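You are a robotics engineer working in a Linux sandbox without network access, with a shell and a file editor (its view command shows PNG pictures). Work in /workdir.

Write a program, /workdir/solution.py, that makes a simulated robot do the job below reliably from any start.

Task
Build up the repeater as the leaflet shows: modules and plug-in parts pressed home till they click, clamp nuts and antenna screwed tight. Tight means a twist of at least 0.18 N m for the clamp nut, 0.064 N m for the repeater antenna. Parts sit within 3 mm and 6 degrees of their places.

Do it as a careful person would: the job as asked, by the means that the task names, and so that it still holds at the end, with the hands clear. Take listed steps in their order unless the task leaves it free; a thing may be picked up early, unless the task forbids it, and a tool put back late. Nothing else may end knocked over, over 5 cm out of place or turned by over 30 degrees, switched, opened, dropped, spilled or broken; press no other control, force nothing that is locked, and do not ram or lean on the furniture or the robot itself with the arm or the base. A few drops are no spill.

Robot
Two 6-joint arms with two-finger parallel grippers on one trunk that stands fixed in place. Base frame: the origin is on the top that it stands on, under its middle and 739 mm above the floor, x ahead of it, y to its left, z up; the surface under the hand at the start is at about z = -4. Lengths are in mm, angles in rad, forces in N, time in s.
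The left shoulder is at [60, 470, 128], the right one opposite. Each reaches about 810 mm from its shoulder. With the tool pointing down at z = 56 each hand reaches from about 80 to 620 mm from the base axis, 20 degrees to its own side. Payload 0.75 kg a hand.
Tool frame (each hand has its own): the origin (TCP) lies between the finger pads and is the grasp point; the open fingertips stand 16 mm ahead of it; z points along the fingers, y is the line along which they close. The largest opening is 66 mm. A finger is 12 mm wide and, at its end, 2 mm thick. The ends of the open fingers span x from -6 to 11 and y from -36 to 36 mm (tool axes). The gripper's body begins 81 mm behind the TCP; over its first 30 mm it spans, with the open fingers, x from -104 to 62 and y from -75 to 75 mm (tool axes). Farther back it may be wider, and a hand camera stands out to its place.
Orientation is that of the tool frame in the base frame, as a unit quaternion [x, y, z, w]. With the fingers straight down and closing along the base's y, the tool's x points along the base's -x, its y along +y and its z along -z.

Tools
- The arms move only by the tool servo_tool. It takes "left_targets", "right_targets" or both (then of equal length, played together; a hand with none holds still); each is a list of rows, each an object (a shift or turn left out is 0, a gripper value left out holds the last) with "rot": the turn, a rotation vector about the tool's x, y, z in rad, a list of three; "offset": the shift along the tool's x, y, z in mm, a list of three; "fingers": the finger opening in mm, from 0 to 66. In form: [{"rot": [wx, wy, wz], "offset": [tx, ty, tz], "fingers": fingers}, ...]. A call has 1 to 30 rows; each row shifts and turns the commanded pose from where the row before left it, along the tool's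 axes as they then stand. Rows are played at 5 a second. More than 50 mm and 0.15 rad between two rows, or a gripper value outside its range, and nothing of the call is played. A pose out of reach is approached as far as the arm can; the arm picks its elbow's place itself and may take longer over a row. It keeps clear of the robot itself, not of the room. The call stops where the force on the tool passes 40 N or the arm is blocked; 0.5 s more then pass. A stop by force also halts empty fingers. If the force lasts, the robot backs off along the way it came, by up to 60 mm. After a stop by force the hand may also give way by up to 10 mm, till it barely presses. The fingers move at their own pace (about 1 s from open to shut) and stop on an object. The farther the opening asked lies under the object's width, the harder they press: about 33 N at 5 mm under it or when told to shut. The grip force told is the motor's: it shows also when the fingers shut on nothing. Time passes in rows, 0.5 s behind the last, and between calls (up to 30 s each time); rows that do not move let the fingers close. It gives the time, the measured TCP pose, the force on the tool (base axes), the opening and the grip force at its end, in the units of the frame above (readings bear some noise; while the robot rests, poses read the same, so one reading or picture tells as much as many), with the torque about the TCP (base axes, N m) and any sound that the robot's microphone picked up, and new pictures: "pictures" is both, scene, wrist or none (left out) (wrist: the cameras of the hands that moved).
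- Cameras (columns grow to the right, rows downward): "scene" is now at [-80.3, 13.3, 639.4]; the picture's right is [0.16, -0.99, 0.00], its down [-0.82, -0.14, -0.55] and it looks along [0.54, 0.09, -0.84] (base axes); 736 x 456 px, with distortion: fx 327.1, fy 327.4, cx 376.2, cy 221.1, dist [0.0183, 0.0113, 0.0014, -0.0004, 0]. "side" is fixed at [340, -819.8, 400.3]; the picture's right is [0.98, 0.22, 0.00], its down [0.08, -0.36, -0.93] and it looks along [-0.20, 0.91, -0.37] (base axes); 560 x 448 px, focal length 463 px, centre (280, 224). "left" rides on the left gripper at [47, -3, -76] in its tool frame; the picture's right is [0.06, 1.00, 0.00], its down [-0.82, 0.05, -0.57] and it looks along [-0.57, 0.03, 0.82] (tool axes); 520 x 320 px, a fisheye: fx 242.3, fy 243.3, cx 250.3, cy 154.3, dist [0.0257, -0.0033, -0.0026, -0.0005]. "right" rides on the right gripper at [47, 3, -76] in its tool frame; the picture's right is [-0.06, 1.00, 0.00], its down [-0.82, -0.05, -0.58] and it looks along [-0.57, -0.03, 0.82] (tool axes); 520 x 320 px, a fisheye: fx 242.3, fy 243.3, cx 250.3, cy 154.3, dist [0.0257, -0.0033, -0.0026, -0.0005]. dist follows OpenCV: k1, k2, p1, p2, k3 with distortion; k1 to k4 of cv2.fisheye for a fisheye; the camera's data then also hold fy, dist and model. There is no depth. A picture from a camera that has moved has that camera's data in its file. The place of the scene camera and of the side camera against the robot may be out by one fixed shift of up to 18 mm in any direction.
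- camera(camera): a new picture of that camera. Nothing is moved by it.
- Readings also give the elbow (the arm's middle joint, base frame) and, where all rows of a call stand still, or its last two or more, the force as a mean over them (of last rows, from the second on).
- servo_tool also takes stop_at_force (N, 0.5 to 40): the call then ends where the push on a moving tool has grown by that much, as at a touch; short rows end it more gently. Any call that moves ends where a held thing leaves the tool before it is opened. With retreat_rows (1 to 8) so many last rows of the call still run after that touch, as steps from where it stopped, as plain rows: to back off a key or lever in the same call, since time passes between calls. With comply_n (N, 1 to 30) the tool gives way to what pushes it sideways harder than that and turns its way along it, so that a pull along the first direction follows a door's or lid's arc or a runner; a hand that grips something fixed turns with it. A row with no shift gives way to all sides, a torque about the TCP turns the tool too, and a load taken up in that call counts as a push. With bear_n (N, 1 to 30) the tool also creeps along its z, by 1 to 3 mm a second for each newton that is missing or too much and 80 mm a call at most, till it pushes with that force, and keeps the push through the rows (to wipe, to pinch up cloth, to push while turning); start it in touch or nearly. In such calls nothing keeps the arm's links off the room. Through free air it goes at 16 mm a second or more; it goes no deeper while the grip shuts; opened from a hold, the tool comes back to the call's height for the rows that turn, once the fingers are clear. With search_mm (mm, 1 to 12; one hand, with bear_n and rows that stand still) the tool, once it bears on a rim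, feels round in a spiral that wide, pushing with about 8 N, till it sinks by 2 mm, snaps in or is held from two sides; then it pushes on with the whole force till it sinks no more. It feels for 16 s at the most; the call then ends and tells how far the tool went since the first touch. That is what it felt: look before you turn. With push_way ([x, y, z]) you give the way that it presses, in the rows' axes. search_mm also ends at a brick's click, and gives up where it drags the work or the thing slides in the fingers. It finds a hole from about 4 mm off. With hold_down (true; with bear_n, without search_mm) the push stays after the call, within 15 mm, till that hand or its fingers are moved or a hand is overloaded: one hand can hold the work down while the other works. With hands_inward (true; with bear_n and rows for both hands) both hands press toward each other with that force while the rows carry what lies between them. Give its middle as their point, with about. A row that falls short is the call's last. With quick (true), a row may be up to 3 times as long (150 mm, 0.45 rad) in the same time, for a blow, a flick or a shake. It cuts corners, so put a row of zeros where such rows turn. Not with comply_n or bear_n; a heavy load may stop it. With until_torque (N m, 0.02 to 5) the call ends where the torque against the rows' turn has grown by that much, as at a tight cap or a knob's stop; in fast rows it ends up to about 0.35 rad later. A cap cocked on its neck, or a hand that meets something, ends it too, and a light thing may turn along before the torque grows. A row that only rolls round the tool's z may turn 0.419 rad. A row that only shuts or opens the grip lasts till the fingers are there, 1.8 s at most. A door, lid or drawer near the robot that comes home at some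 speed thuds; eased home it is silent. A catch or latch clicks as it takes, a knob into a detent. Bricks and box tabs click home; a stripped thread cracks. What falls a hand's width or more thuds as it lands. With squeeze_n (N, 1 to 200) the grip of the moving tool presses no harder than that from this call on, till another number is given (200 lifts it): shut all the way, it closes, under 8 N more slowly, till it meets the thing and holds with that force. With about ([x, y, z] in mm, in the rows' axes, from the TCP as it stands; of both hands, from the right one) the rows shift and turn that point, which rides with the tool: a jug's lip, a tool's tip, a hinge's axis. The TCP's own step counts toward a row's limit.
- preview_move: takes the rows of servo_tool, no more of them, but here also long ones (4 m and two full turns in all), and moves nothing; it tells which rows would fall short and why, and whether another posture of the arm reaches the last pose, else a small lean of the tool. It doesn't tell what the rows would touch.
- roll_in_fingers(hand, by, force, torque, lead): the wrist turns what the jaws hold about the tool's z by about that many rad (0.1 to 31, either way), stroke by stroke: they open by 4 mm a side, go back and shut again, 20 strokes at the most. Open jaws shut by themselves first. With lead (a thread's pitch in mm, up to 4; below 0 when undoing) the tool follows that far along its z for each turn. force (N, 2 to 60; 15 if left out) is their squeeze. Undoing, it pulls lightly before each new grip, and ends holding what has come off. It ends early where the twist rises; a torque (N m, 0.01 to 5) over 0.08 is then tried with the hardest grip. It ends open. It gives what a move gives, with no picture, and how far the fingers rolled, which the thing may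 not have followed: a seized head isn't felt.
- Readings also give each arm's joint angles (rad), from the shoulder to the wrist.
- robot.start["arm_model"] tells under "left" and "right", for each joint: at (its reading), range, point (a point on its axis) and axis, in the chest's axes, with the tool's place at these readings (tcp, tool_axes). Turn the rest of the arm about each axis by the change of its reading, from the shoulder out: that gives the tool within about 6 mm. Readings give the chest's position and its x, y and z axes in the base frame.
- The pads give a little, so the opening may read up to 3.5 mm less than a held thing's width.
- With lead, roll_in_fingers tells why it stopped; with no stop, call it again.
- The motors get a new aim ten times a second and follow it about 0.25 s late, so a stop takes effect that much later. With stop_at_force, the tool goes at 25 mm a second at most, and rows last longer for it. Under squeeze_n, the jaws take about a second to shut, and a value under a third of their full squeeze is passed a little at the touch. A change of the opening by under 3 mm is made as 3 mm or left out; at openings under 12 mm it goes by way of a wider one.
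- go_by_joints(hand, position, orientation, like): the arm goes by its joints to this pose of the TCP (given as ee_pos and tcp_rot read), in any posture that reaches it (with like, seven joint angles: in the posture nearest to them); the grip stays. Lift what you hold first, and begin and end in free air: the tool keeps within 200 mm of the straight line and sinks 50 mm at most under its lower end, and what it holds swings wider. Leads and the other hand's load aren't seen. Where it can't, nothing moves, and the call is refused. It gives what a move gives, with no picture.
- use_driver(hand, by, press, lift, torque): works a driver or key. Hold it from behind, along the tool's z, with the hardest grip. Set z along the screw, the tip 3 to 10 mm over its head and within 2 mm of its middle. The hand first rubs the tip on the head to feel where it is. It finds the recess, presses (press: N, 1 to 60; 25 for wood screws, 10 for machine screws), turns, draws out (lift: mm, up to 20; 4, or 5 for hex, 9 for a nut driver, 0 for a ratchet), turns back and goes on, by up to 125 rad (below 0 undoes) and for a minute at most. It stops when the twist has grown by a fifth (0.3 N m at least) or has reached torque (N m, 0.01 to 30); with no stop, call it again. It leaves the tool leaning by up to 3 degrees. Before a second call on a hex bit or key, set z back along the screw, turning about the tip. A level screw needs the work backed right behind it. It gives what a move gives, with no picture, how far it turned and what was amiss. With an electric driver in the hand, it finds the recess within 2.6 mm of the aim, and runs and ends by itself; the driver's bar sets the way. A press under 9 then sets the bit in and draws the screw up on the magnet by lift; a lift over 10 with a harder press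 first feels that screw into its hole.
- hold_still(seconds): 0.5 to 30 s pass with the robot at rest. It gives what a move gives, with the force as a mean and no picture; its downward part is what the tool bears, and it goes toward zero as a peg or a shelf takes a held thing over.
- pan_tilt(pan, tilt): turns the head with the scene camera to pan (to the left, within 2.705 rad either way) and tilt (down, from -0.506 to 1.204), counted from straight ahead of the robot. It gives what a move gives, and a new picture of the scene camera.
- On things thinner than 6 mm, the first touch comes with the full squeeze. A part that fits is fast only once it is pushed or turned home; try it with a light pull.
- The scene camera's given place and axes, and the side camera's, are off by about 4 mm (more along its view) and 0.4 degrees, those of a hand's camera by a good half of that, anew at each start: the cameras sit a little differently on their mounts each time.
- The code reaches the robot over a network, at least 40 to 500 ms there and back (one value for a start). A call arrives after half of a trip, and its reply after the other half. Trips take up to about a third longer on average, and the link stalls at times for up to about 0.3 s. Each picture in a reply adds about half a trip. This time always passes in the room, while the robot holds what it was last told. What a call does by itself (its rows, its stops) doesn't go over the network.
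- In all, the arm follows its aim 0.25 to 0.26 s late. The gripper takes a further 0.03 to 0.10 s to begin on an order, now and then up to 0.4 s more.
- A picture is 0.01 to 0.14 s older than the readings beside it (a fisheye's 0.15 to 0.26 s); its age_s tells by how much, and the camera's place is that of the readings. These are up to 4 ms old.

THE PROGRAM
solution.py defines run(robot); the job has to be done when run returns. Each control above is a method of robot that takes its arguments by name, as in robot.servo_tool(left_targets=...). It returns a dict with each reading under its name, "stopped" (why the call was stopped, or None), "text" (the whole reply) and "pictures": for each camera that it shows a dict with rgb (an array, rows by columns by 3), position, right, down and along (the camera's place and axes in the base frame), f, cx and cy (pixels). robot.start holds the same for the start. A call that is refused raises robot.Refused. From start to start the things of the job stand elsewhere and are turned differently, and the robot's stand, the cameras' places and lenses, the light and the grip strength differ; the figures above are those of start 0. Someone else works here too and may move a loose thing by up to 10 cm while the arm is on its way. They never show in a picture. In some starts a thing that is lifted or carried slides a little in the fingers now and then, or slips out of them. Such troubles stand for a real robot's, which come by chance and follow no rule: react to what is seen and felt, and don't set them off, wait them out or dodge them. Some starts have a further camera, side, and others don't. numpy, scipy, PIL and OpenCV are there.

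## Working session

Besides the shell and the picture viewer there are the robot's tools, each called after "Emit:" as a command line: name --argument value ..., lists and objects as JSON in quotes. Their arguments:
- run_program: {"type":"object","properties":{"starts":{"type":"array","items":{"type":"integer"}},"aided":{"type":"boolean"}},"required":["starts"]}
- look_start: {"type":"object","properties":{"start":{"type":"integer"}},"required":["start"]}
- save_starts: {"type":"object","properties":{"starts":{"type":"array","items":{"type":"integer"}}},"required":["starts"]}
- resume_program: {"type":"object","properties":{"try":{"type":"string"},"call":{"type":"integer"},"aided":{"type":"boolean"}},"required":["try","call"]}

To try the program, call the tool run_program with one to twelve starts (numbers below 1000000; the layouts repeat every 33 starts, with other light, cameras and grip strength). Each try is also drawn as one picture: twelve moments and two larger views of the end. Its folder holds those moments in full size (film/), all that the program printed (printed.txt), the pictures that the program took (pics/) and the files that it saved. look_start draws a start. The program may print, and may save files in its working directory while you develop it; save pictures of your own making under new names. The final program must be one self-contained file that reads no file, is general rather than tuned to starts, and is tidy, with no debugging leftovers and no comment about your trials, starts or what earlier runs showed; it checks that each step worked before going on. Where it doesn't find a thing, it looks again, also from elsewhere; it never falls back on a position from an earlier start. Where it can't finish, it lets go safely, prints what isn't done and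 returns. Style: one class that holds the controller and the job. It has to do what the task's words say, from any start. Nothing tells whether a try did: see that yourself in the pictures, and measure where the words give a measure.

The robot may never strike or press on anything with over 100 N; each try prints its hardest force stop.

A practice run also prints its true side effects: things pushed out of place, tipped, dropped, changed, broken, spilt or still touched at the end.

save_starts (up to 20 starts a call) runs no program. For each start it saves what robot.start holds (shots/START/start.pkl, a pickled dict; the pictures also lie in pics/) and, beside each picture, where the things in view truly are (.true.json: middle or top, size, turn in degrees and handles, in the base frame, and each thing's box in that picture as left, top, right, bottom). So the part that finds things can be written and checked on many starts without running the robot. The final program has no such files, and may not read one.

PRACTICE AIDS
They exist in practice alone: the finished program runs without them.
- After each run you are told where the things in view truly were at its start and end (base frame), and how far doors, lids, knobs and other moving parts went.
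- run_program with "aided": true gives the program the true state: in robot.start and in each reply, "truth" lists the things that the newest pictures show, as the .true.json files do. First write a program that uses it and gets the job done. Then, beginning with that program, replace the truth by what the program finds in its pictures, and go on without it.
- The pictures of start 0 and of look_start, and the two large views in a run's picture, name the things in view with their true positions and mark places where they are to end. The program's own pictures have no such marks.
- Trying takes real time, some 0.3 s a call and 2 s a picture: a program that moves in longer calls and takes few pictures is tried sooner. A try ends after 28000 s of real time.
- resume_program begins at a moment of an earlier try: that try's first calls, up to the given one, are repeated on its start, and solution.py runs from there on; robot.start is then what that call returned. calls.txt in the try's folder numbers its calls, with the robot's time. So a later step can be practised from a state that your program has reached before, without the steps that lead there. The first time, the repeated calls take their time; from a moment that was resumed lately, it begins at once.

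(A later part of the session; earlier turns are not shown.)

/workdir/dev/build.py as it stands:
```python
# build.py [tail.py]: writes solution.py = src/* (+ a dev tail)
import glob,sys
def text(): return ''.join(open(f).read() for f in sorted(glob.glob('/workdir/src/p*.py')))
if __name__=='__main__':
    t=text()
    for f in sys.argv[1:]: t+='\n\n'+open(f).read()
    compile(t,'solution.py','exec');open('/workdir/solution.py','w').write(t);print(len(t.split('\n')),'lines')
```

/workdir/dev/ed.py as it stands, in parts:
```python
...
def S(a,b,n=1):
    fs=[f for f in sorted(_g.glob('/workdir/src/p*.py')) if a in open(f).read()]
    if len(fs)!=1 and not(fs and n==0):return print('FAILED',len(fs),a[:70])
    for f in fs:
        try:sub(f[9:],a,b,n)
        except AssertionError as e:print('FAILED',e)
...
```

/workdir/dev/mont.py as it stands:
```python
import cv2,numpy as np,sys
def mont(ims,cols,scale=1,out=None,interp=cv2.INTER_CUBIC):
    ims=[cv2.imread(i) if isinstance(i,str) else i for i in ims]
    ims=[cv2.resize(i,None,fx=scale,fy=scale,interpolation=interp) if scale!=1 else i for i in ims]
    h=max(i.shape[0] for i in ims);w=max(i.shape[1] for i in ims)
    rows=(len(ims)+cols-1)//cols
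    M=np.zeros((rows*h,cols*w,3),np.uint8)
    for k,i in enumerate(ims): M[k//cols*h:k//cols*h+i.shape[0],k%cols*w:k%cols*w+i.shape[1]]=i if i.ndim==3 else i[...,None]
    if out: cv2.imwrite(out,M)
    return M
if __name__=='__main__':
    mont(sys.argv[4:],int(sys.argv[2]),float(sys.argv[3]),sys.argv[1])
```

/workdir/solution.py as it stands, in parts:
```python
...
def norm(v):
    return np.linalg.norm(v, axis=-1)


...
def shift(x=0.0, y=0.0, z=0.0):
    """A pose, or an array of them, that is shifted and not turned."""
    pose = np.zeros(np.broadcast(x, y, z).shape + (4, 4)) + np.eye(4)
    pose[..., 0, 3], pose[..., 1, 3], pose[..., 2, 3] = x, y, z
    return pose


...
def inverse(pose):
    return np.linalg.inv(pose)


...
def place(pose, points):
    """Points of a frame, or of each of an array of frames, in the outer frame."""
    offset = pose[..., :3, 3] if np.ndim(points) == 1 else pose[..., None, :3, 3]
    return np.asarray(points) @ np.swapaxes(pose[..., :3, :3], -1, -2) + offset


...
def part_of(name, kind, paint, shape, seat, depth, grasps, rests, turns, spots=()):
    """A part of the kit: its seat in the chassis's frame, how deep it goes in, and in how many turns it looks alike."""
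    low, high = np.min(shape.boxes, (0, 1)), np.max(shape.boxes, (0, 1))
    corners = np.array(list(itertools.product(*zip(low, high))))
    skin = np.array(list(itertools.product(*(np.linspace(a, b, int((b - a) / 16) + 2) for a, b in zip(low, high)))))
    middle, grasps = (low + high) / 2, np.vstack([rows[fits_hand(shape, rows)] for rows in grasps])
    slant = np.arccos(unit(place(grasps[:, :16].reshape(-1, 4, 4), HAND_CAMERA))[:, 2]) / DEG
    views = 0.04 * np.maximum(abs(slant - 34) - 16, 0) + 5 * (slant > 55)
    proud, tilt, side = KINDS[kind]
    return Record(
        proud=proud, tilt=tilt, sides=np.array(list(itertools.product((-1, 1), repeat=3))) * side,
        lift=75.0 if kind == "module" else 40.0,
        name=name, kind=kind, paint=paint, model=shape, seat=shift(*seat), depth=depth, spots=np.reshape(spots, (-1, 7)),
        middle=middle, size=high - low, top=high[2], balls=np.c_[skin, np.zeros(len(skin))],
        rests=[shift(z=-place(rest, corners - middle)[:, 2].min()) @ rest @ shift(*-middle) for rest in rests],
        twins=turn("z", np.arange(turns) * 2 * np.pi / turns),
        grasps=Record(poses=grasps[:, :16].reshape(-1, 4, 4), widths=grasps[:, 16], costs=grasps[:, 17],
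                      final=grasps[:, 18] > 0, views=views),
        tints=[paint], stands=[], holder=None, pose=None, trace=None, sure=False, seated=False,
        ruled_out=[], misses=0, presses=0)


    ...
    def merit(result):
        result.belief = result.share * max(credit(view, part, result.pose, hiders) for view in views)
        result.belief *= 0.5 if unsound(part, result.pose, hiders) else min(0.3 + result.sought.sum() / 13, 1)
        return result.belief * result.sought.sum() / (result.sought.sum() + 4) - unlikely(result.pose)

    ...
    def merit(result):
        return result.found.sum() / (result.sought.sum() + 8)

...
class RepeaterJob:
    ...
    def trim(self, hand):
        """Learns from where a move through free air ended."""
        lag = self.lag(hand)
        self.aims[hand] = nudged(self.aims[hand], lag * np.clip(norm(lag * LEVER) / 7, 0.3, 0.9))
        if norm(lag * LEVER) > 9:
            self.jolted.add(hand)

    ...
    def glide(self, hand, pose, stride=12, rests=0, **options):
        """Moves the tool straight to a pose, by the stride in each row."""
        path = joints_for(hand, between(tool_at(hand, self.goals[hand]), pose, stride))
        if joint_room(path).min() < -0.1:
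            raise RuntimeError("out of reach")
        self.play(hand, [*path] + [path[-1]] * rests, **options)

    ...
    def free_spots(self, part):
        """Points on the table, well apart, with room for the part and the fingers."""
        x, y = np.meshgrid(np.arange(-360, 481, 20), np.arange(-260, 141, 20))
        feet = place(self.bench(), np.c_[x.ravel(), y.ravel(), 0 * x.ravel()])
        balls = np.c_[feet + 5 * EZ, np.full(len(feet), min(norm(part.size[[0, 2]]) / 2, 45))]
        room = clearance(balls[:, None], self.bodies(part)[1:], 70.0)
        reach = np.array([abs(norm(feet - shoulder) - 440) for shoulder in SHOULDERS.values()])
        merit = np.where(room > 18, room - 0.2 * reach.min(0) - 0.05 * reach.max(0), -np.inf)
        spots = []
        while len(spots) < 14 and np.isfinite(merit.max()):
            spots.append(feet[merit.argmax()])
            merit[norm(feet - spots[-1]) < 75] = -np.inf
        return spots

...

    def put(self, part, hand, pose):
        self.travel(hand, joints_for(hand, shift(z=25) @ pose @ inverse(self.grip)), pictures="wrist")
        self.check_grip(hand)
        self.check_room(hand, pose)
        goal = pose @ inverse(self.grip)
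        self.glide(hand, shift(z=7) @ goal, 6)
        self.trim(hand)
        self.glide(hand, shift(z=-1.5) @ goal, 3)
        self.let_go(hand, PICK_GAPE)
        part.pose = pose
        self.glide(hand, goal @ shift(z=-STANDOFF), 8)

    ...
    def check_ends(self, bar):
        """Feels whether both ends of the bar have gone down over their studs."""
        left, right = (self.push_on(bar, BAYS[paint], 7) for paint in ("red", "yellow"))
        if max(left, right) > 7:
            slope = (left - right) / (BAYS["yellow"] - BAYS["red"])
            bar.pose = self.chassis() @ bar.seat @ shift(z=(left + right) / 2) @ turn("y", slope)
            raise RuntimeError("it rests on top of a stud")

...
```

```bash
cd /workdir/dev && cat > e_blk.py <<'EOF'
from ed import *
S('''        ruled_out=[], misses=0, presses=0)''','''        ruled_out=[], blocked=[], misses=0, presses=0)''')
S('''        merit = np.where(room > 18, room - 0.2 * reach.min(0) - 0.05 * reach.max(0), -np.inf)
''','''        merit = np.where(room > 18, room - 0.2 * reach.min(0) - 0.05 * reach.max(0), -np.inf)
        for spot in part.blocked[-2:]:
            merit[norm((feet - spot)[:, :2]) < 100] = -np.inf
''')
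S('''        goal = pose @ inverse(self.grip)
        self.glide(hand, shift(z=7) @ goal, 6)
        self.trim(hand)
        self.glide(hand, shift(z=-1.5) @ goal, 3)
''','''        goal = pose @ inverse(self.grip)
        part.blocked.append(place(pose, part.middle))
        self.glide(hand, shift(z=7) @ goal, 6)
        self.trim(hand)
        self.glide(hand, shift(z=-1.5) @ goal, 3)
        part.blocked.pop()
''')
S('''    def put(self, part, hand, pose):
''','''    def put(self, part, hand, pose):
        """Sets the held part down. The spot counts as blocked unless the part gets there."""
''')
S('''        if max(left, right) > 7:''','''        if max(left, right) > 9:''')
EOF
python e_blk.py && cd .. && python dev/build.py && python dev/lint.py | grep -v "unused local"; cp solution.py final_048.py; df -h /workdir | tail -1
```

```text
2278 lines
unused top run
longest line 132
/dev/vda        252G  8.0G   74G  10% /
```

Emit:
run_program --starts '[519,520,521,523,524,525,526,528,529,533,542,543]'

```text
start 519: the program ran to its end; ended at 2400 s after 877 calls; force stops 0; side effects: none; picture: runs/048_start519/film.png
truly, at the start (base frame, mm): clamp bar middle [252.0, 185.0, 9.0], turned -93.0 degrees; power module middle [455.0, 568.0, 8.0], turned 14.0 degrees; receiver module middle [431.0, 425.0, 8.0], turned -54.0 degrees; control module middle [323.0, 597.0, 8.0], turned -3.0 degrees; transmitter module middle [284.0, 458.0, 8.0], turned 96.0 degrees; orange link plug middle [138.0, -41.0, -2.0], turned 128.0 degrees; white link plug middle [469.0, 30.0, -2.0], turned -14.0 degrees; black link plug middle [503.0, -60.0, -2.0], turned -3.0 degrees; purple channel crystal middle [117.0, -226.0, -2.0], turned -90.0 degrees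; teal channel crystal middle [483.0, 121.0, -2.0], turned 128.0 degrees; pink channel crystal middle [239.0, -87.0, -2.0], turned 173.0 degrees; brown channel crystal middle [176.0, 68.0, -2.0], turned -176.0 degrees; blade fuse middle [206.0, -200.0, -3.0], turned 135.0 degrees; blade fuse middle [502.0, -223.0, -3.0], turned -1.0 degrees; plan key middle [275.0, -191.0, 23.0], turned -94.0 degrees; squelch knob middle [526.0, -149.0, 1.0], turned -157.0 degrees
truly, at the end (base frame, mm): clamp bar middle [420.0, 189.0, 69.0], turned 85.0 degrees; power module middle [380.0, 270.0, 34.0], turned -94.0 degrees; receiver module middle [376.0, 218.0, 34.0], turned -94.0 degrees; control module middle [373.0, 166.0, 39.0], turned -95.0 degrees; transmitter module middle [369.0, 115.0, 34.0], turned -94.0 degrees; orange link plug middle [331.0, 248.0, 69.0], turned 85.0 degrees; white link plug middle [327.0, 196.0, 69.0], turned 86.0 degrees; black link plug middle [323.0, 144.0, 69.0], turned 85.0 degrees; purple channel crystal middle [361.0, 220.0, 72.0], turned 86.0 degrees; teal channel crystal middle [391.0, 217.0, 72.0], turned 85.0 degrees; pink channel crystal middle [353.0, 116.0, 72.0], turned 85.0 degrees; brown channel crystal middle [383.0, 114.0, 72.0], turned 86.0 degrees; blade fuse middle [394.0, 269.0, 70.0], turned 86.0 degrees; blade fuse middle [365.0, 271.0, 70.0], turned 85.0 degrees; plan key middle [357.0, 168.0, 77.0], turned 86.0 degrees; squelch knob middle [387.0, 165.0, 73.0], turned -121.0 degrees
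plan key, attempt 1: it does not click
The repeater is built up.

start 520: the program ran to its end; ended at 2134 s after 846 calls; force stops 0; side effects: none; picture: runs/048_start520/film.png
truly, at the start (base frame, mm): clamp bar middle [250.0, 100.0, 15.0], turned -93.0 degrees; power module middle [633.0, 358.0, 14.0], turned 79.0 degrees; receiver module middle [433.0, 283.0, 28.0], turned -81.0 degrees; control module middle [388.0, 418.0, 14.0], turned -167.0 degrees; transmitter module middle [268.0, 301.0, 14.0], turned 103.0 degrees; orange link plug middle [534.0, -235.0, 4.0], turned -162.0 degrees; white link plug middle [93.0, 14.0, 4.0], turned -40.0 degrees; black link plug middle [170.0, 99.0, 4.0], turned 138.0 degrees; purple channel crystal middle [346.0, -95.0, 12.0], turned -7.0 degrees; teal channel crystal middle [346.0, -82.0, 3.0], turned 175.0 degrees; pink channel crystal middle [550.0, -357.0, 3.0], turned -5.0 degrees; brown channel crystal middle [483.0, -51.0, 3.0], turned -9.0 degrees; blade fuse middle [160.0, -47.0, 2.0], turned 148.0 degrees; blade fuse middle [492.0, 22.0, 2.0], turned 17.0 degrees; plan key middle [268.0, -314.0, 29.0], turned -96.0 degrees; squelch knob middle [487.0, -315.0, 7.0], turned -141.0 degrees
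truly, at the end (base frame, mm): clamp bar middle [423.0, 63.0, 75.0], turned -96.0 degrees; power module middle [387.0, 144.0, 40.0], turned -96.0 degrees; receiver module middle [381.0, 93.0, 40.0], turned -96.0 degrees; control module middle [376.0, 41.0, 45.0], turned -96.0 degrees; transmitter module middle [370.0, -11.0, 40.0], turned -96.0 degrees; orange link plug middle [337.0, 124.0, 75.0], turned 84.0 degrees; white link plug middle [331.0, 72.0, 75.0], turned 84.0 degrees; black link plug middle [325.0, 20.0, 75.0], turned 83.0 degrees; purple channel crystal middle [365.0, 94.0, 78.0], turned -96.0 degrees; teal channel crystal middle [395.0, 91.0, 78.0], turned 84.0 degrees; pink channel crystal middle [354.0, -9.0, 78.0], turned 84.0 degrees; brown channel crystal middle [384.0, -12.0, 78.0], turned 84.0 degrees; blade fuse middle [371.0, 146.0, 76.0], turned 84.0 degrees; blade fuse middle [401.0, 143.0, 76.0], turned 83.0 degrees; plan key middle [360.0, 42.0, 83.0], turned 84.0 degrees; squelch knob middle [390.0, 39.0, 79.0], turned 80.0 degrees
right clamp nut, attempt 1: the fingers did not close on it
The repeater is built up.

start 521: the program ran to its end; ended at 2482 s after 946 calls; force stops 0; side effects: none; picture: runs/048_start521/film.png
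truly, at the start (base frame, mm): clamp bar middle [226.0, 142.0, 16.0], turned -88.0 degrees; power module middle [394.0, 379.0, 15.0], turned 8.0 degrees; receiver module middle [186.0, 358.0, 15.0], turned 123.0 degrees; control module middle [547.0, 431.0, 15.0], turned -172.0 degrees; transmitter module middle [347.0, 546.0, 15.0], turned 89.0 degrees; orange link plug middle [521.0, -157.0, 5.0], turned 24.0 degrees; white link plug middle [557.0, -256.0, 5.0], turned -11.0 degrees; black link plug middle [146.0, -92.0, 5.0], turned 23.0 degrees; purple channel crystal middle [286.0, -19.0, 5.0], turned 66.0 degrees; teal channel crystal middle [160.0, 28.0, 5.0], turned -140.0 degrees; pink channel crystal middle [473.0, -102.0, 5.0], turned 40.0 degrees; brown channel crystal middle [492.0, -260.0, 5.0], turned -23.0 degrees; blade fuse middle [87.0, -192.0, 4.0], turned -90.0 degrees; blade fuse middle [460.0, -53.0, 4.0], turned -93.0 degrees; plan key middle [251.0, -244.0, 30.0], turned -93.0 degrees; squelch knob middle [168.0, -30.0, 8.0], turned 103.0 degrees
truly, at the end (base frame, mm): clamp bar middle [387.0, 140.0, 76.0], turned -93.0 degrees; power module middle [345.0, 220.0, 41.0], turned -93.0 degrees; receiver module middle [342.0, 168.0, 41.0], turned -93.0 degrees; control module middle [340.0, 116.0, 46.0], turned -93.0 degrees; transmitter module middle [337.0, 64.0, 41.0], turned -93.0 degrees; orange link plug middle [296.0, 197.0, 76.0], turned 87.0 degrees; white link plug middle [293.0, 145.0, 76.0], turned 86.0 degrees; black link plug middle [290.0, 93.0, 76.0], turned 87.0 degrees; purple channel crystal middle [326.0, 169.0, 79.0], turned 86.0 degrees; teal channel crystal middle [356.0, 168.0, 79.0], turned 86.0 degrees; pink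 channel crystal middle [321.0, 65.0, 79.0], turned 87.0 degrees; brown channel crystal middle [351.0, 64.0, 79.0], turned 88.0 degrees; blade fuse middle [329.0, 221.0, 77.0], turned -94.0 degrees; blade fuse middle [359.0, 219.0, 77.0], turned -94.0 degrees; plan key middle [324.0, 117.0, 84.0], turned -94.0 degrees; squelch knob middle [354.0, 116.0, 80.0], turned -34.0 degrees
left clamp nut, attempt 1: it does not stand in its seat
antenna, attempt 1: it does not go in
The repeater is built up.

start 523: the program ran to its end; ended at 2598 s after 903 calls; force stops 0; side effects: none; picture: runs/048_start523/film.png
truly, at the start (base frame, mm): clamp bar middle [203.0, 83.0, 17.0], turned -89.0 degrees; power module middle [360.0, 607.0, 16.0], turned -47.0 degrees; receiver module middle [99.0, 113.0, 16.0], turned 7.0 degrees; control module middle [420.0, 368.0, 16.0], turned -87.0 degrees; transmitter module middle [258.0, 307.0, 16.0], turned 28.0 degrees; orange link plug middle [130.0, -231.0, 6.0], turned 125.0 degrees; white link plug middle [167.0, -326.0, 6.0], turned 128.0 degrees; black link plug middle [456.0, 48.0, 6.0], turned 52.0 degrees; purple channel crystal middle [137.0, -25.0, 6.0], turned 8.0 degrees; teal channel crystal middle [236.0, 96.0, 6.0], turned 23.0 degrees; pink channel crystal middle [217.0, -182.0, 6.0], turned -37.0 degrees; brown channel crystal middle [531.0, -206.0, 6.0], turned -100.0 degrees; blade fuse middle [236.0, -8.0, 5.0], turned 48.0 degrees; blade fuse middle [215.0, -93.0, 5.0], turned -77.0 degrees; plan key middle [272.0, -307.0, 31.0], turned -89.0 degrees; squelch knob middle [319.0, -392.0, 10.0], turned -4.0 degrees
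truly, at the end (base frame, mm): clamp bar middle [383.0, 84.0, 77.0], turned -90.0 degrees; power module middle [337.0, 162.0, 42.0], turned -90.0 degrees; receiver module middle [338.0, 110.0, 42.0], turned -89.0 degrees; control module middle [338.0, 58.0, 47.0], turned -89.0 degrees; transmitter module middle [338.0, 6.0, 42.0], turned -89.0 degrees; orange link plug middle [290.0, 136.0, 77.0], turned 91.0 degrees; white link plug middle [290.0, 83.0, 77.0], turned 91.0 degrees; black link plug middle [290.0, 31.0, 77.0], turned 90.0 degrees; purple channel crystal middle [322.0, 110.0, 80.0], turned 91.0 degrees; teal channel crystal middle [352.0, 110.0, 80.0], turned 90.0 degrees; pink channel crystal middle [322.0, 6.0, 80.0], turned 91.0 degrees; brown channel crystal middle [352.0, 6.0, 80.0], turned 91.0 degrees; blade fuse middle [321.0, 162.0, 78.0], turned 90.0 degrees; blade fuse middle [351.0, 162.0, 78.0], turned 90.0 degrees; plan key middle [322.0, 58.0, 85.0], turned -88.0 degrees; squelch knob middle [352.0, 58.0, 81.0], turned -144.0 degrees
receiver module, attempt 1: it has slid too far in the fingers
control module, attempt 1: stopped in row 10 (left hand): the held thing left the tool; the commanded pose is now the measured one
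right clamp nut, attempt 1: it does not go in
The repeater is built up.

start 524: the program ran to its end; ended at 2306 s after 869 calls; force stops 0; side effects: none; picture: runs/048_start524/film.png
truly, at the start (base frame, mm): clamp bar middle [179.0, 129.0, 8.0], turned -93.0 degrees; power module middle [74.0, 141.0, 7.0], turned 148.0 degrees; receiver module middle [295.0, 410.0, 7.0], turned 2.0 degrees; control module middle [341.0, 598.0, 7.0], turned -145.0 degrees; transmitter module middle [447.0, 435.0, 7.0], turned -14.0 degrees; orange link plug middle [197.0, -198.0, -3.0], turned 97.0 degrees; white link plug middle [531.0, -300.0, -3.0], turned 16.0 degrees; black link plug middle [130.0, -207.0, -3.0], turned 139.0 degrees; purple channel crystal middle [206.0, -47.0, -3.0], turned -64.0 degrees; teal channel crystal middle [598.0, -181.0, -3.0], turned -11.0 degrees; pink channel crystal middle [222.0, 84.0, -3.0], turned -160.0 degrees; brown channel crystal middle [223.0, -15.0, -3.0], turned 2.0 degrees; blade fuse middle [138.0, -38.0, -4.0], turned 82.0 degrees; blade fuse middle [424.0, 128.0, -4.0], turned 81.0 degrees; plan key middle [252.0, -276.0, 22.0], turned -90.0 degrees; squelch knob middle [273.0, -97.0, 18.0], turned -161.0 degrees
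truly, at the end (base frame, mm): clamp bar middle [366.0, 115.0, 68.0], turned -90.0 degrees; power module middle [320.0, 192.0, 33.0], turned -90.0 degrees; receiver module middle [320.0, 140.0, 33.0], turned -90.0 degrees; control module middle [321.0, 88.0, 38.0], turned -90.0 degrees; transmitter module middle [321.0, 36.0, 33.0], turned -90.0 degrees; orange link plug middle [272.0, 166.0, 68.0], turned 90.0 degrees; white link plug middle [273.0, 114.0, 68.0], turned 90.0 degrees; black link plug middle [273.0, 62.0, 68.0], turned 90.0 degrees; purple channel crystal middle [304.0, 140.0, 71.0], turned 90.0 degrees; teal channel crystal middle [334.0, 140.0, 71.0], turned 90.0 degrees; pink channel crystal middle [305.0, 36.0, 71.0], turned 90.0 degrees; brown channel crystal middle [335.0, 36.0, 71.0], turned 91.0 degrees; blade fuse middle [334.0, 192.0, 70.0], turned 90.0 degrees; blade fuse middle [304.0, 192.0, 69.0], turned -90.0 degrees; plan key middle [305.0, 88.0, 76.0], turned 90.0 degrees; squelch knob middle [335.0, 88.0, 72.0], turned -81.0 degrees
right clamp nut, attempt 1: the fingers did not close on it
squelch knob, attempt 1: it hangs by its edge
The repeater is built up.

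start 525: the program ran to its end; ended at 2438 s after 855 calls; force stops 0; side effects: none; picture: runs/048_start525/film.png
truly, at the start (base frame, mm): clamp bar middle [210.0, 76.0, 15.0], turned -115.0 degrees; power module middle [418.0, 370.0, 28.0], turned -112.0 degrees; receiver module middle [283.0, 279.0, 14.0], turned 82.0 degrees; control module middle [553.0, 403.0, 14.0], turned -12.0 degrees; transmitter module middle [260.0, 401.0, 14.0], turned 121.0 degrees; orange link plug middle [211.0, -89.0, 4.0], turned 153.0 degrees; white link plug middle [666.0, -248.0, 4.0], turned 171.0 degrees; black link plug middle [574.0, -343.0, 4.0], turned -13.0 degrees; purple channel crystal middle [476.0, 70.0, 3.0], turned -6.0 degrees; teal channel crystal middle [194.0, -262.0, 3.0], turned -72.0 degrees; pink channel crystal middle [92.0, -111.0, 3.0], turned -105.0 degrees; brown channel crystal middle [554.0, -265.0, 3.0], turned -24.0 degrees; blade fuse middle [502.0, -368.0, 2.0], turned 100.0 degrees; blade fuse middle [310.0, -367.0, 2.0], turned -75.0 degrees; plan key middle [273.0, -299.0, 29.0], turned -93.0 degrees; squelch knob middle [489.0, -173.0, 7.0], turned 124.0 degrees
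truly, at the end (base frame, mm): clamp bar middle [411.0, 82.0, 74.0], turned -94.0 degrees; power module middle [371.0, 164.0, 40.0], turned -93.0 degrees; receiver module middle [368.0, 112.0, 40.0], turned -93.0 degrees; control module middle [365.0, 60.0, 45.0], turned -94.0 degrees; transmitter module middle [362.0, 8.0, 40.0], turned -94.0 degrees; orange link plug middle [322.0, 141.0, 75.0], turned 86.0 degrees; white link plug middle [319.0, 89.0, 75.0], turned 86.0 degrees; black link plug middle [315.0, 37.0, 75.0], turned 86.0 degrees; purple channel crystal middle [352.0, 113.0, 78.0], turned 87.0 degrees; teal channel crystal middle [382.0, 111.0, 78.0], turned 86.0 degrees; pink channel crystal middle [346.0, 9.0, 78.0], turned 87.0 degrees; brown channel crystal middle [376.0, 7.0, 78.0], turned 87.0 degrees; blade fuse middle [385.0, 163.0, 75.0], turned 87.0 degrees; blade fuse middle [355.0, 164.0, 76.0], turned 86.0 degrees; plan key middle [349.0, 61.0, 83.0], turned -95.0 degrees; squelch knob middle [379.0, 59.0, 79.0], turned 164.0 degrees
rear fuse, attempt 1: it hangs by its edge
plan key, attempt 1: it does not click
plan key, attempt 2: it does not click
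The repeater is built up.

start 526: the program ran to its end; ended at 1902 s after 766 calls; force stops 0; side effects: none; picture: runs/048_start526/film.png
truly, at the start (base frame, mm): clamp bar middle [135.0, 179.0, 17.0], turned -75.0 degrees; power module middle [379.0, 478.0, 16.0], turned 135.0 degrees; receiver module middle [266.0, 382.0, 16.0], turned -169.0 degrees; control module middle [218.0, 657.0, 16.0], turned 170.0 degrees; transmitter module middle [35.0, 222.0, 16.0], turned -155.0 degrees; orange link plug middle [537.0, -144.0, 6.0], turned 54.0 degrees; white link plug middle [382.0, -293.0, 6.0], turned 3.0 degrees; black link plug middle [223.0, -300.0, 6.0], turned -83.0 degrees; purple channel crystal middle [301.0, -294.0, 5.0], turned -72.0 degrees; teal channel crystal middle [399.0, 288.0, 5.0], turned 162.0 degrees; pink channel crystal middle [87.0, -152.0, 5.0], turned -90.0 degrees; brown channel crystal middle [481.0, -89.0, 5.0], turned -96.0 degrees; blade fuse middle [189.0, 240.0, 4.0], turned -77.0 degrees; blade fuse middle [213.0, -106.0, 4.0], turned 69.0 degrees; plan key middle [274.0, -237.0, 31.0], turned -83.0 degrees; squelch knob middle [119.0, 19.0, 9.0], turned -13.0 degrees
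truly, at the end (base frame, mm): clamp bar middle [344.0, 164.0, 77.0], turned -83.0 degrees; power module middle [290.0, 236.0, 42.0], turned -83.0 degrees; receiver module middle [296.0, 184.0, 42.0], turned -83.0 degrees; control module middle [302.0, 132.0, 47.0], turned -83.0 degrees; transmitter module middle [308.0, 81.0, 42.0], turned -83.0 degrees; orange link plug middle [246.0, 204.0, 77.0], turned 96.0 degrees; white link plug middle [252.0, 153.0, 77.0], turned 96.0 degrees; black link plug middle [257.0, 101.0, 77.0], turned 97.0 degrees; purple channel crystal middle [280.0, 182.0, 80.0], turned -83.0 degrees; teal channel crystal middle [310.0, 186.0, 80.0], turned 96.0 degrees; pink channel crystal middle [292.0, 79.0, 80.0], turned 97.0 degrees; brown channel crystal middle [322.0, 82.0, 80.0], turned 96.0 degrees; blade fuse middle [274.0, 234.0, 78.0], turned -83.0 degrees; blade fuse middle [304.0, 237.0, 79.0], turned 97.0 degrees; plan key middle [286.0, 130.0, 85.0], turned 95.0 degrees; squelch knob middle [316.0, 134.0, 81.0], turned 35.0 degrees
The repeater is built up.

start 528: the program ran to its end; ended at 2305 s after 876 calls; force stops 1, the hardest at 40 N; side effects: none; picture: runs/048_start528/film.png
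truly, at the start (base frame, mm): clamp bar middle [161.0, 145.0, 16.0], turned -85.0 degrees; power module middle [397.0, 431.0, 15.0], turned -105.0 degrees; receiver module middle [53.0, 224.0, 15.0], turned -87.0 degrees; control module middle [349.0, 658.0, 15.0], turned -66.0 degrees; transmitter module middle [250.0, 441.0, 15.0], turned 163.0 degrees; orange link plug middle [68.0, -215.0, 5.0], turned -21.0 degrees; white link plug middle [44.0, 114.0, 5.0], turned 87.0 degrees; black link plug middle [518.0, -197.0, 5.0], turned -178.0 degrees; purple channel crystal middle [196.0, -341.0, 5.0], turned 0.0 degrees; teal channel crystal middle [156.0, -282.0, 5.0], turned 41.0 degrees; pink channel crystal middle [445.0, -99.0, 5.0], turned 82.0 degrees; brown channel crystal middle [174.0, -83.0, 5.0], turned 15.0 degrees; blade fuse middle [404.0, 89.0, 4.0], turned 170.0 degrees; blade fuse middle [280.0, -305.0, 4.0], turned -114.0 degrees; plan key middle [222.0, -251.0, 30.0], turned -89.0 degrees; squelch knob middle [161.0, -22.0, 8.0], turned -41.0 degrees
truly, at the end (base frame, mm): clamp bar middle [334.0, 143.0, 76.0], turned -89.0 degrees; power module middle [286.0, 219.0, 41.0], turned -89.0 degrees; receiver module middle [287.0, 167.0, 41.0], turned -89.0 degrees; control module middle [288.0, 115.0, 46.0], turned -89.0 degrees; transmitter module middle [290.0, 63.0, 41.0], turned -89.0 degrees; orange link plug middle [239.0, 192.0, 76.0], turned 91.0 degrees; white link plug middle [240.0, 140.0, 76.0], turned 91.0 degrees; black link plug middle [241.0, 88.0, 76.0], turned -89.0 degrees; purple channel crystal middle [271.0, 167.0, 79.0], turned -89.0 degrees; teal channel crystal middle [301.0, 168.0, 79.0], turned 90.0 degrees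; pink channel crystal middle [274.0, 63.0, 79.0], turned 91.0 degrees; brown channel crystal middle [304.0, 64.0, 79.0], turned 92.0 degrees; blade fuse middle [300.0, 220.0, 78.0], turned 91.0 degrees; blade fuse middle [270.0, 219.0, 77.0], turned -89.0 degrees; plan key middle [272.0, 115.0, 84.0], turned -90.0 degrees; squelch knob middle [302.0, 116.0, 80.0], turned -165.0 degrees
left clamp nut, attempt 1: it does not stand in its seat
right clamp nut, attempt 1: it is not where it was
right clamp nut, attempt 2: stopped in row 5 (right hand): the force on the tool passed its limit at 40 N (the readings are from after the stop); the commanded pose is now the measured one
The repeater is built up.

start 529: the program ran to its end; ended at 2274 s after 889 calls; force stops 0; side effects: none; picture: runs/048_start529/film.png
truly, at the start (base frame, mm): clamp bar middle [186.0, 216.0, 7.0], turned -72.0 degrees; power module middle [382.0, 532.0, 6.0], turned -4.0 degrees; receiver module middle [100.0, 240.0, 6.0], turned -174.0 degrees; control module middle [142.0, 660.0, 6.0], turned 168.0 degrees; transmitter module middle [209.0, 478.0, 6.0], turned -170.0 degrees; orange link plug middle [95.0, -58.0, -4.0], turned 165.0 degrees; white link plug middle [366.0, -245.0, -4.0], turned -155.0 degrees; black link plug middle [429.0, -244.0, -4.0], turned -148.0 degrees; purple channel crystal middle [199.0, 34.0, -4.0], turned 49.0 degrees; teal channel crystal middle [531.0, -47.0, -4.0], turned -37.0 degrees; pink channel crystal middle [449.0, 66.0, -4.0], turned 61.0 degrees; brown channel crystal middle [47.0, 93.0, -4.0], turned -49.0 degrees; blade fuse middle [478.0, -64.0, -5.0], turned 118.0 degrees; blade fuse middle [202.0, -55.0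, -5.0], turned -26.0 degrees; plan key middle [284.0, -192.0, 21.0], turned -85.0 degrees; squelch knob middle [528.0, -105.0, -1.0], turned -96.0 degrees
truly, at the end (base frame, mm): clamp bar middle [365.0, 207.0, 67.0], turned -85.0 degrees; power module middle [312.0, 280.0, 32.0], turned -85.0 degrees; receiver module middle [317.0, 229.0, 32.0], turned -85.0 degrees; control module middle [321.0, 177.0, 37.0], turned -85.0 degrees; transmitter module middle [326.0, 125.0, 32.0], turned -85.0 degrees; orange link plug middle [267.0, 250.0, 68.0], turned 95.0 degrees; white link plug middle [271.0, 198.0, 68.0], turned 94.0 degrees; black link plug middle [276.0, 146.0, 68.0], turned 95.0 degrees; purple channel crystal middle [301.0, 227.0, 70.0], turned -85.0 degrees; teal channel crystal middle [331.0, 230.0, 70.0], turned 95.0 degrees; pink channel crystal middle [310.0, 124.0, 71.0], turned 95.0 degrees; brown channel crystal middle [340.0, 126.0, 71.0], turned 94.0 degrees; blade fuse middle [296.0, 279.0, 68.0], turned 95.0 degrees; blade fuse middle [326.0, 282.0, 68.0], turned 95.0 degrees; plan key middle [306.0, 175.0, 76.0], turned 95.0 degrees; squelch knob middle [335.0, 178.0, 71.0], turned -121.0 degrees
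right clamp nut, attempt 1: stopped in row 7 (right hand): the held thing left the tool; the commanded pose is now the measured one
front fuse, attempt 1: it hangs by its edge
The repeater is built up.

start 533: the program ran to its end; ended at 1814 s after 733 calls; force stops 0; side effects: none; picture: runs/048_start533/film.png
truly, at the start (base frame, mm): clamp bar middle [214.0, 54.0, 14.0], turned -77.0 degrees; power module middle [375.0, 366.0, 27.0], turned -100.0 degrees; receiver module middle [170.0, 283.0, 13.0], turned 8.0 degrees; control module middle [395.0, 510.0, 13.0], turned 68.0 degrees; transmitter module middle [326.0, 252.0, 13.0], turned -10.0 degrees; orange link plug middle [600.0, -335.0, 3.0], turned 26.0 degrees; white link plug middle [216.0, -162.0, 3.0], turned -76.0 degrees; black link plug middle [140.0, -4.0, 3.0], turned 39.0 degrees; purple channel crystal middle [159.0, -212.0, 3.0], turned 110.0 degrees; teal channel crystal middle [523.0, -183.0, 3.0], turned -109.0 degrees; pink channel crystal middle [127.0, -332.0, 3.0], turned -27.0 degrees; brown channel crystal middle [295.0, -422.0, 3.0], turned 114.0 degrees; blade fuse middle [432.0, -114.0, 2.0], turned 68.0 degrees; blade fuse middle [471.0, -21.0, 2.0], turned -81.0 degrees; plan key middle [301.0, -349.0, 28.0], turned -87.0 degrees; squelch knob middle [515.0, -285.0, 6.0], turned -50.0 degrees
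truly, at the end (base frame, mm): clamp bar middle [397.0, 46.0, 74.0], turned 93.0 degrees; power module middle [349.0, 121.0, 39.0], turned -87.0 degrees; receiver module middle [351.0, 69.0, 39.0], turned -88.0 degrees; control module middle [353.0, 17.0, 44.0], turned -87.0 degrees; transmitter module middle [356.0, -35.0, 39.0], turned -87.0 degrees; orange link plug middle [302.0, 93.0, 74.0], turned 93.0 degrees; white link plug middle [304.0, 41.0, 74.0], turned 93.0 degrees; black link plug middle [307.0, -11.0, 74.0], turned 93.0 degrees; purple channel crystal middle [335.0, 69.0, 77.0], turned 94.0 degrees; teal channel crystal middle [365.0, 70.0, 77.0], turned 93.0 degrees; pink channel crystal middle [340.0, -35.0, 77.0], turned 92.0 degrees; brown channel crystal middle [370.0, -34.0, 77.0], turned 93.0 degrees; blade fuse middle [333.0, 120.0, 75.0], turned 92.0 degrees; blade fuse middle [363.0, 122.0, 75.0], turned 92.0 degrees; plan key middle [337.0, 17.0, 82.0], turned -87.0 degrees; squelch knob middle [367.0, 18.0, 78.0], turned -170.0 degrees
The repeater is built up.

start 542: the program ran to its end; ended at 1858 s after 764 calls; force stops 0; side effects: none; picture: runs/048_start542/film.png
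truly, at the start (base frame, mm): clamp bar middle [206.0, 67.0, 14.0], turned -74.0 degrees; power module middle [116.0, 286.0, 13.0], turned 34.0 degrees; receiver module middle [313.0, 546.0, 13.0], turned 165.0 degrees; control module middle [447.0, 460.0, 13.0], turned -136.0 degrees; transmitter module middle [282.0, 269.0, 27.0], turned -74.0 degrees; orange link plug middle [250.0, -379.0, 3.0], turned -106.0 degrees; white link plug middle [537.0, -152.0, 3.0], turned 108.0 degrees; black link plug middle [365.0, -61.0, 3.0], turned -175.0 degrees; purple channel crystal middle [408.0, -345.0, 2.0], turned 92.0 degrees; teal channel crystal middle [604.0, -343.0, 2.0], turned -173.0 degrees; pink channel crystal middle [504.0, -251.0, 2.0], turned -175.0 degrees; brown channel crystal middle [158.0, -215.0, 2.0], turned 149.0 degrees; blade fuse middle [536.0, -331.0, 1.0], turned -31.0 degrees; blade fuse middle [247.0, -181.0, 1.0], turned -78.0 degrees; plan key middle [307.0, -301.0, 28.0], turned -84.0 degrees; squelch knob middle [376.0, -169.0, 24.0], turned -101.0 degrees
truly, at the end (base frame, mm): clamp bar middle [378.0, 100.0, 74.0], turned 96.0 degrees; power module middle [324.0, 172.0, 39.0], turned -84.0 degrees; receiver module middle [329.0, 120.0, 39.0], turned -84.0 degrees; control module middle [335.0, 68.0, 44.0], turned -84.0 degrees; transmitter module middle [341.0, 17.0, 39.0], turned -84.0 degrees; orange link plug middle [279.0, 141.0, 74.0], turned 96.0 degrees; white link plug middle [285.0, 89.0, 74.0], turned 97.0 degrees; black link plug middle [290.0, 37.0, 74.0], turned 97.0 degrees; purple channel crystal middle [314.0, 118.0, 77.0], turned 96.0 degrees; teal channel crystal middle [343.0, 122.0, 77.0], turned 97.0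 degrees; pink channel crystal middle [325.0, 15.0, 77.0], turned 97.0 degrees; brown channel crystal middle [355.0, 18.0, 77.0], turned 95.0 degrees; blade fuse middle [308.0, 170.0, 75.0], turned -84.0 degrees; blade fuse middle [338.0, 173.0, 75.0], turned 95.0 degrees; plan key middle [319.0, 66.0, 82.0], turned 96.0 degrees; squelch knob middle [349.0, 70.0, 78.0], turned -151.0 degrees
The repeater is built up.

start 543: the program ran to its end; ended at 1854 s after 763 calls; force stops 0; side effects: none; picture: runs/048_start543/film.png
truly, at the start (base frame, mm): clamp bar middle [238.0, 40.0, 13.0], turned -92.0 degrees; power module middle [467.0, 372.0, 12.0], turned -89.0 degrees; receiver module middle [183.0, 272.0, 12.0], turned -7.0 degrees; control module middle [388.0, 528.0, 12.0], turned -81.0 degrees; transmitter module middle [314.0, 313.0, 12.0], turned -31.0 degrees; orange link plug middle [217.0, -420.0, 2.0], turned -178.0 degrees; white link plug middle [347.0, -413.0, 2.0], turned -173.0 degrees; black link plug middle [212.0, -174.0, 2.0], turned 72.0 degrees; purple channel crystal middle [334.0, -122.0, 1.0], turned 63.0 degrees; teal channel crystal middle [516.0, -223.0, 1.0], turned 163.0 degrees; pink channel crystal middle [169.0, -45.0, 1.0], turned 78.0 degrees; brown channel crystal middle [532.0, -387.0, 1.0], turned 74.0 degrees; blade fuse middle [105.0, 84.0, 0.0], turned 162.0 degrees; blade fuse middle [474.0, -414.0, 0.0], turned -41.0 degrees; plan key middle [273.0, -348.0, 27.0], turned -91.0 degrees; squelch knob middle [334.0, -348.0, 23.0], turned 129.0 degrees
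truly, at the end (base frame, mm): clamp bar middle [399.0, 40.0, 72.0], turned -92.0 degrees; power module middle [355.0, 118.0, 38.0], turned -91.0 degrees; receiver module middle [354.0, 66.0, 38.0], turned -92.0 degrees; control module middle [353.0, 14.0, 43.0], turned -91.0 degrees; transmitter module middle [351.0, -38.0, 38.0], turned -91.0 degrees; orange link plug middle [307.0, 94.0, 73.0], turned 89.0 degrees; white link plug middle [305.0, 42.0, 73.0], turned 88.0 degrees; black link plug middle [304.0, -10.0, 73.0], turned 88.0 degrees; purple channel crystal middle [338.0, 67.0, 76.0], turned 88.0 degrees; teal channel crystal middle [368.0, 66.0, 76.0], turned 88.0 degrees; pink channel crystal middle [335.0, -37.0, 76.0], turned 88.0 degrees; brown channel crystal middle [365.0, -38.0, 76.0], turned 88.0 degrees; blade fuse middle [370.0, 118.0, 74.0], turned 88.0 degrees; blade fuse middle [340.0, 119.0, 74.0], turned 88.0 degrees; plan key middle [337.0, 15.0, 81.0], turned -92.0 degrees; squelch knob middle [367.0, 14.0, 77.0], turned -69.0 degrees
left clamp nut, attempt 1: it hangs by its edge
The repeater is built up.
```

```bash
cd /workdir/dev && cat ends.py && python ends.py 048; cd ..; ls runs/048_start525/pics | grep png | tail -32 | tr '\n' ' '; awk '{printf "%s:%s%s ", $1,$2,($4=="go_by_joints"?"J":"")}' runs/048_start525/calls.txt | tr ' ' '\n' | sed -n 690,800p | tr '\n' ' '
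```

```text
# ends.py BATCH: last wrist picture of each run (after screwing the antenna)
import sys,glob,os,cv2,numpy as np
from mont import mont
T=[]
for r in sorted(glob.glob(f'/workdir/runs/{sys.argv[1]}_*')):
    f=max(glob.glob(r+'/pics/*.png'),key=lambda f:int(os.path.basename(f).split('_')[0])) if len(sys.argv)>2 else sorted(glob.glob(r+'/film/*'))[11]
    im=cv2.imread(f)
    if len(sys.argv)<3:
        h=cv2.cvtColor(im,cv2.COLOR_BGR2HSV);m=np.float32((h[...,1]>110)&(h[...,2]>50));m[:,int(m.shape[1]*.68):]=0
        y,x=np.unravel_index(cv2.blur(m,(110,60)).argmax(),m.shape);im=cv2.resize(im[max(y-55,0):y+55,max(x-85,0):x+90],None,fx=2,fy=2,interpolation=cv2.INTER_CUBIC)
    else:im=cv2.resize(im,None,fx=.67,fy=.67,interpolation=cv2.INTER_AREA)
    im=np.uint8(255*(im/255)**.75);cv2.putText(im,r[-3:],(3,14),0,.5,(0,255,255),1);T.append(im)
mont(T,4,out='/workdir/v/a.png')
773_right.png 776_right.png 788_left.png 789_left.png 793_right.png 797_right.png 798_right.png 799_right.png 802_right.png 807_right.png 810_right.png 824_left.png 826_left.png 827_left.png 833_left.png 834_left.png 837_right.png 842_right.png 844_right.png 845_right.png 848_right.png 854_right.png 855_right.png 857_right.png 858_right.png 862_right.png 863_right.png 864_right.png 867_right.png 871_right.png 872_right.png 919_right.png 690:1973.2 691:1977.7 692:1983.9 693:1989.5 694:1994.7 695:1996.5 696:1999.2 697:2000.7 698:2003.1 699:2008.1 700:2012.7 701:2015.0 702:2016.7 703:2019.2 704:2021.4 705:2024.1 706:2025.8 707:2027.5 708:2029.3 709:2030.6 710:2032.2 711:2033.8 712:2036.9 713:2042.1 714:2046.7 715:2047.8J 716:2052.6 717:2057.4 718:2060.1 719:2061.9 720:2063.8 721:2065.5 722:2067.3 723:2068.7 724:2073.1 725:2079.6 726:2085.4 727:2089.4 728:2094.0 729:2098.5 730:2100.6 731:2103.3 732:2105.0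 733:2107.6 734:2114.4 735:2116.8 736:2118.8 737:2120.9 738:2122.9 739:2125.4 740:2127.1 741:2128.9 742:2130.3 743:2132.0 744:2133.6 745:2136.5 746:2141.3 747:2145.7 748:2150.5 749:2155.2 750:2158.0 751:2159.7 752:2161.5 753:2163.2 754:2164.9 755:2166.7 756:2168.4 757:2170.1 758:2171.4 759:2175.2 760:2181.0 761:2185.5 762:2192.0 763:2194.2 764:2195.7 765:2197.7 766:2202.0 767:2203.7 768:2210.5 769:2218.2 770:2226.7 771:2231.9 772:2237.2 773:2238.9 774:2241.7 775:2243.2 776:2245.7 777:2250.5 778:2254.8 779:2257.2 780:2259.3 781:2261.5 782:2263.7 783:2265.7 784:2267.5 785:2269.2 786:2270.6 787:2272.2 788:2275.1 789:2280.9 790:2286.9 791:2292.3 792:2297.8 793:2299.6 794:2302.3 795:2303.8 796:2306.2 797:2312.9 798:2315.1 799:2317.2 800:2319.6 
```

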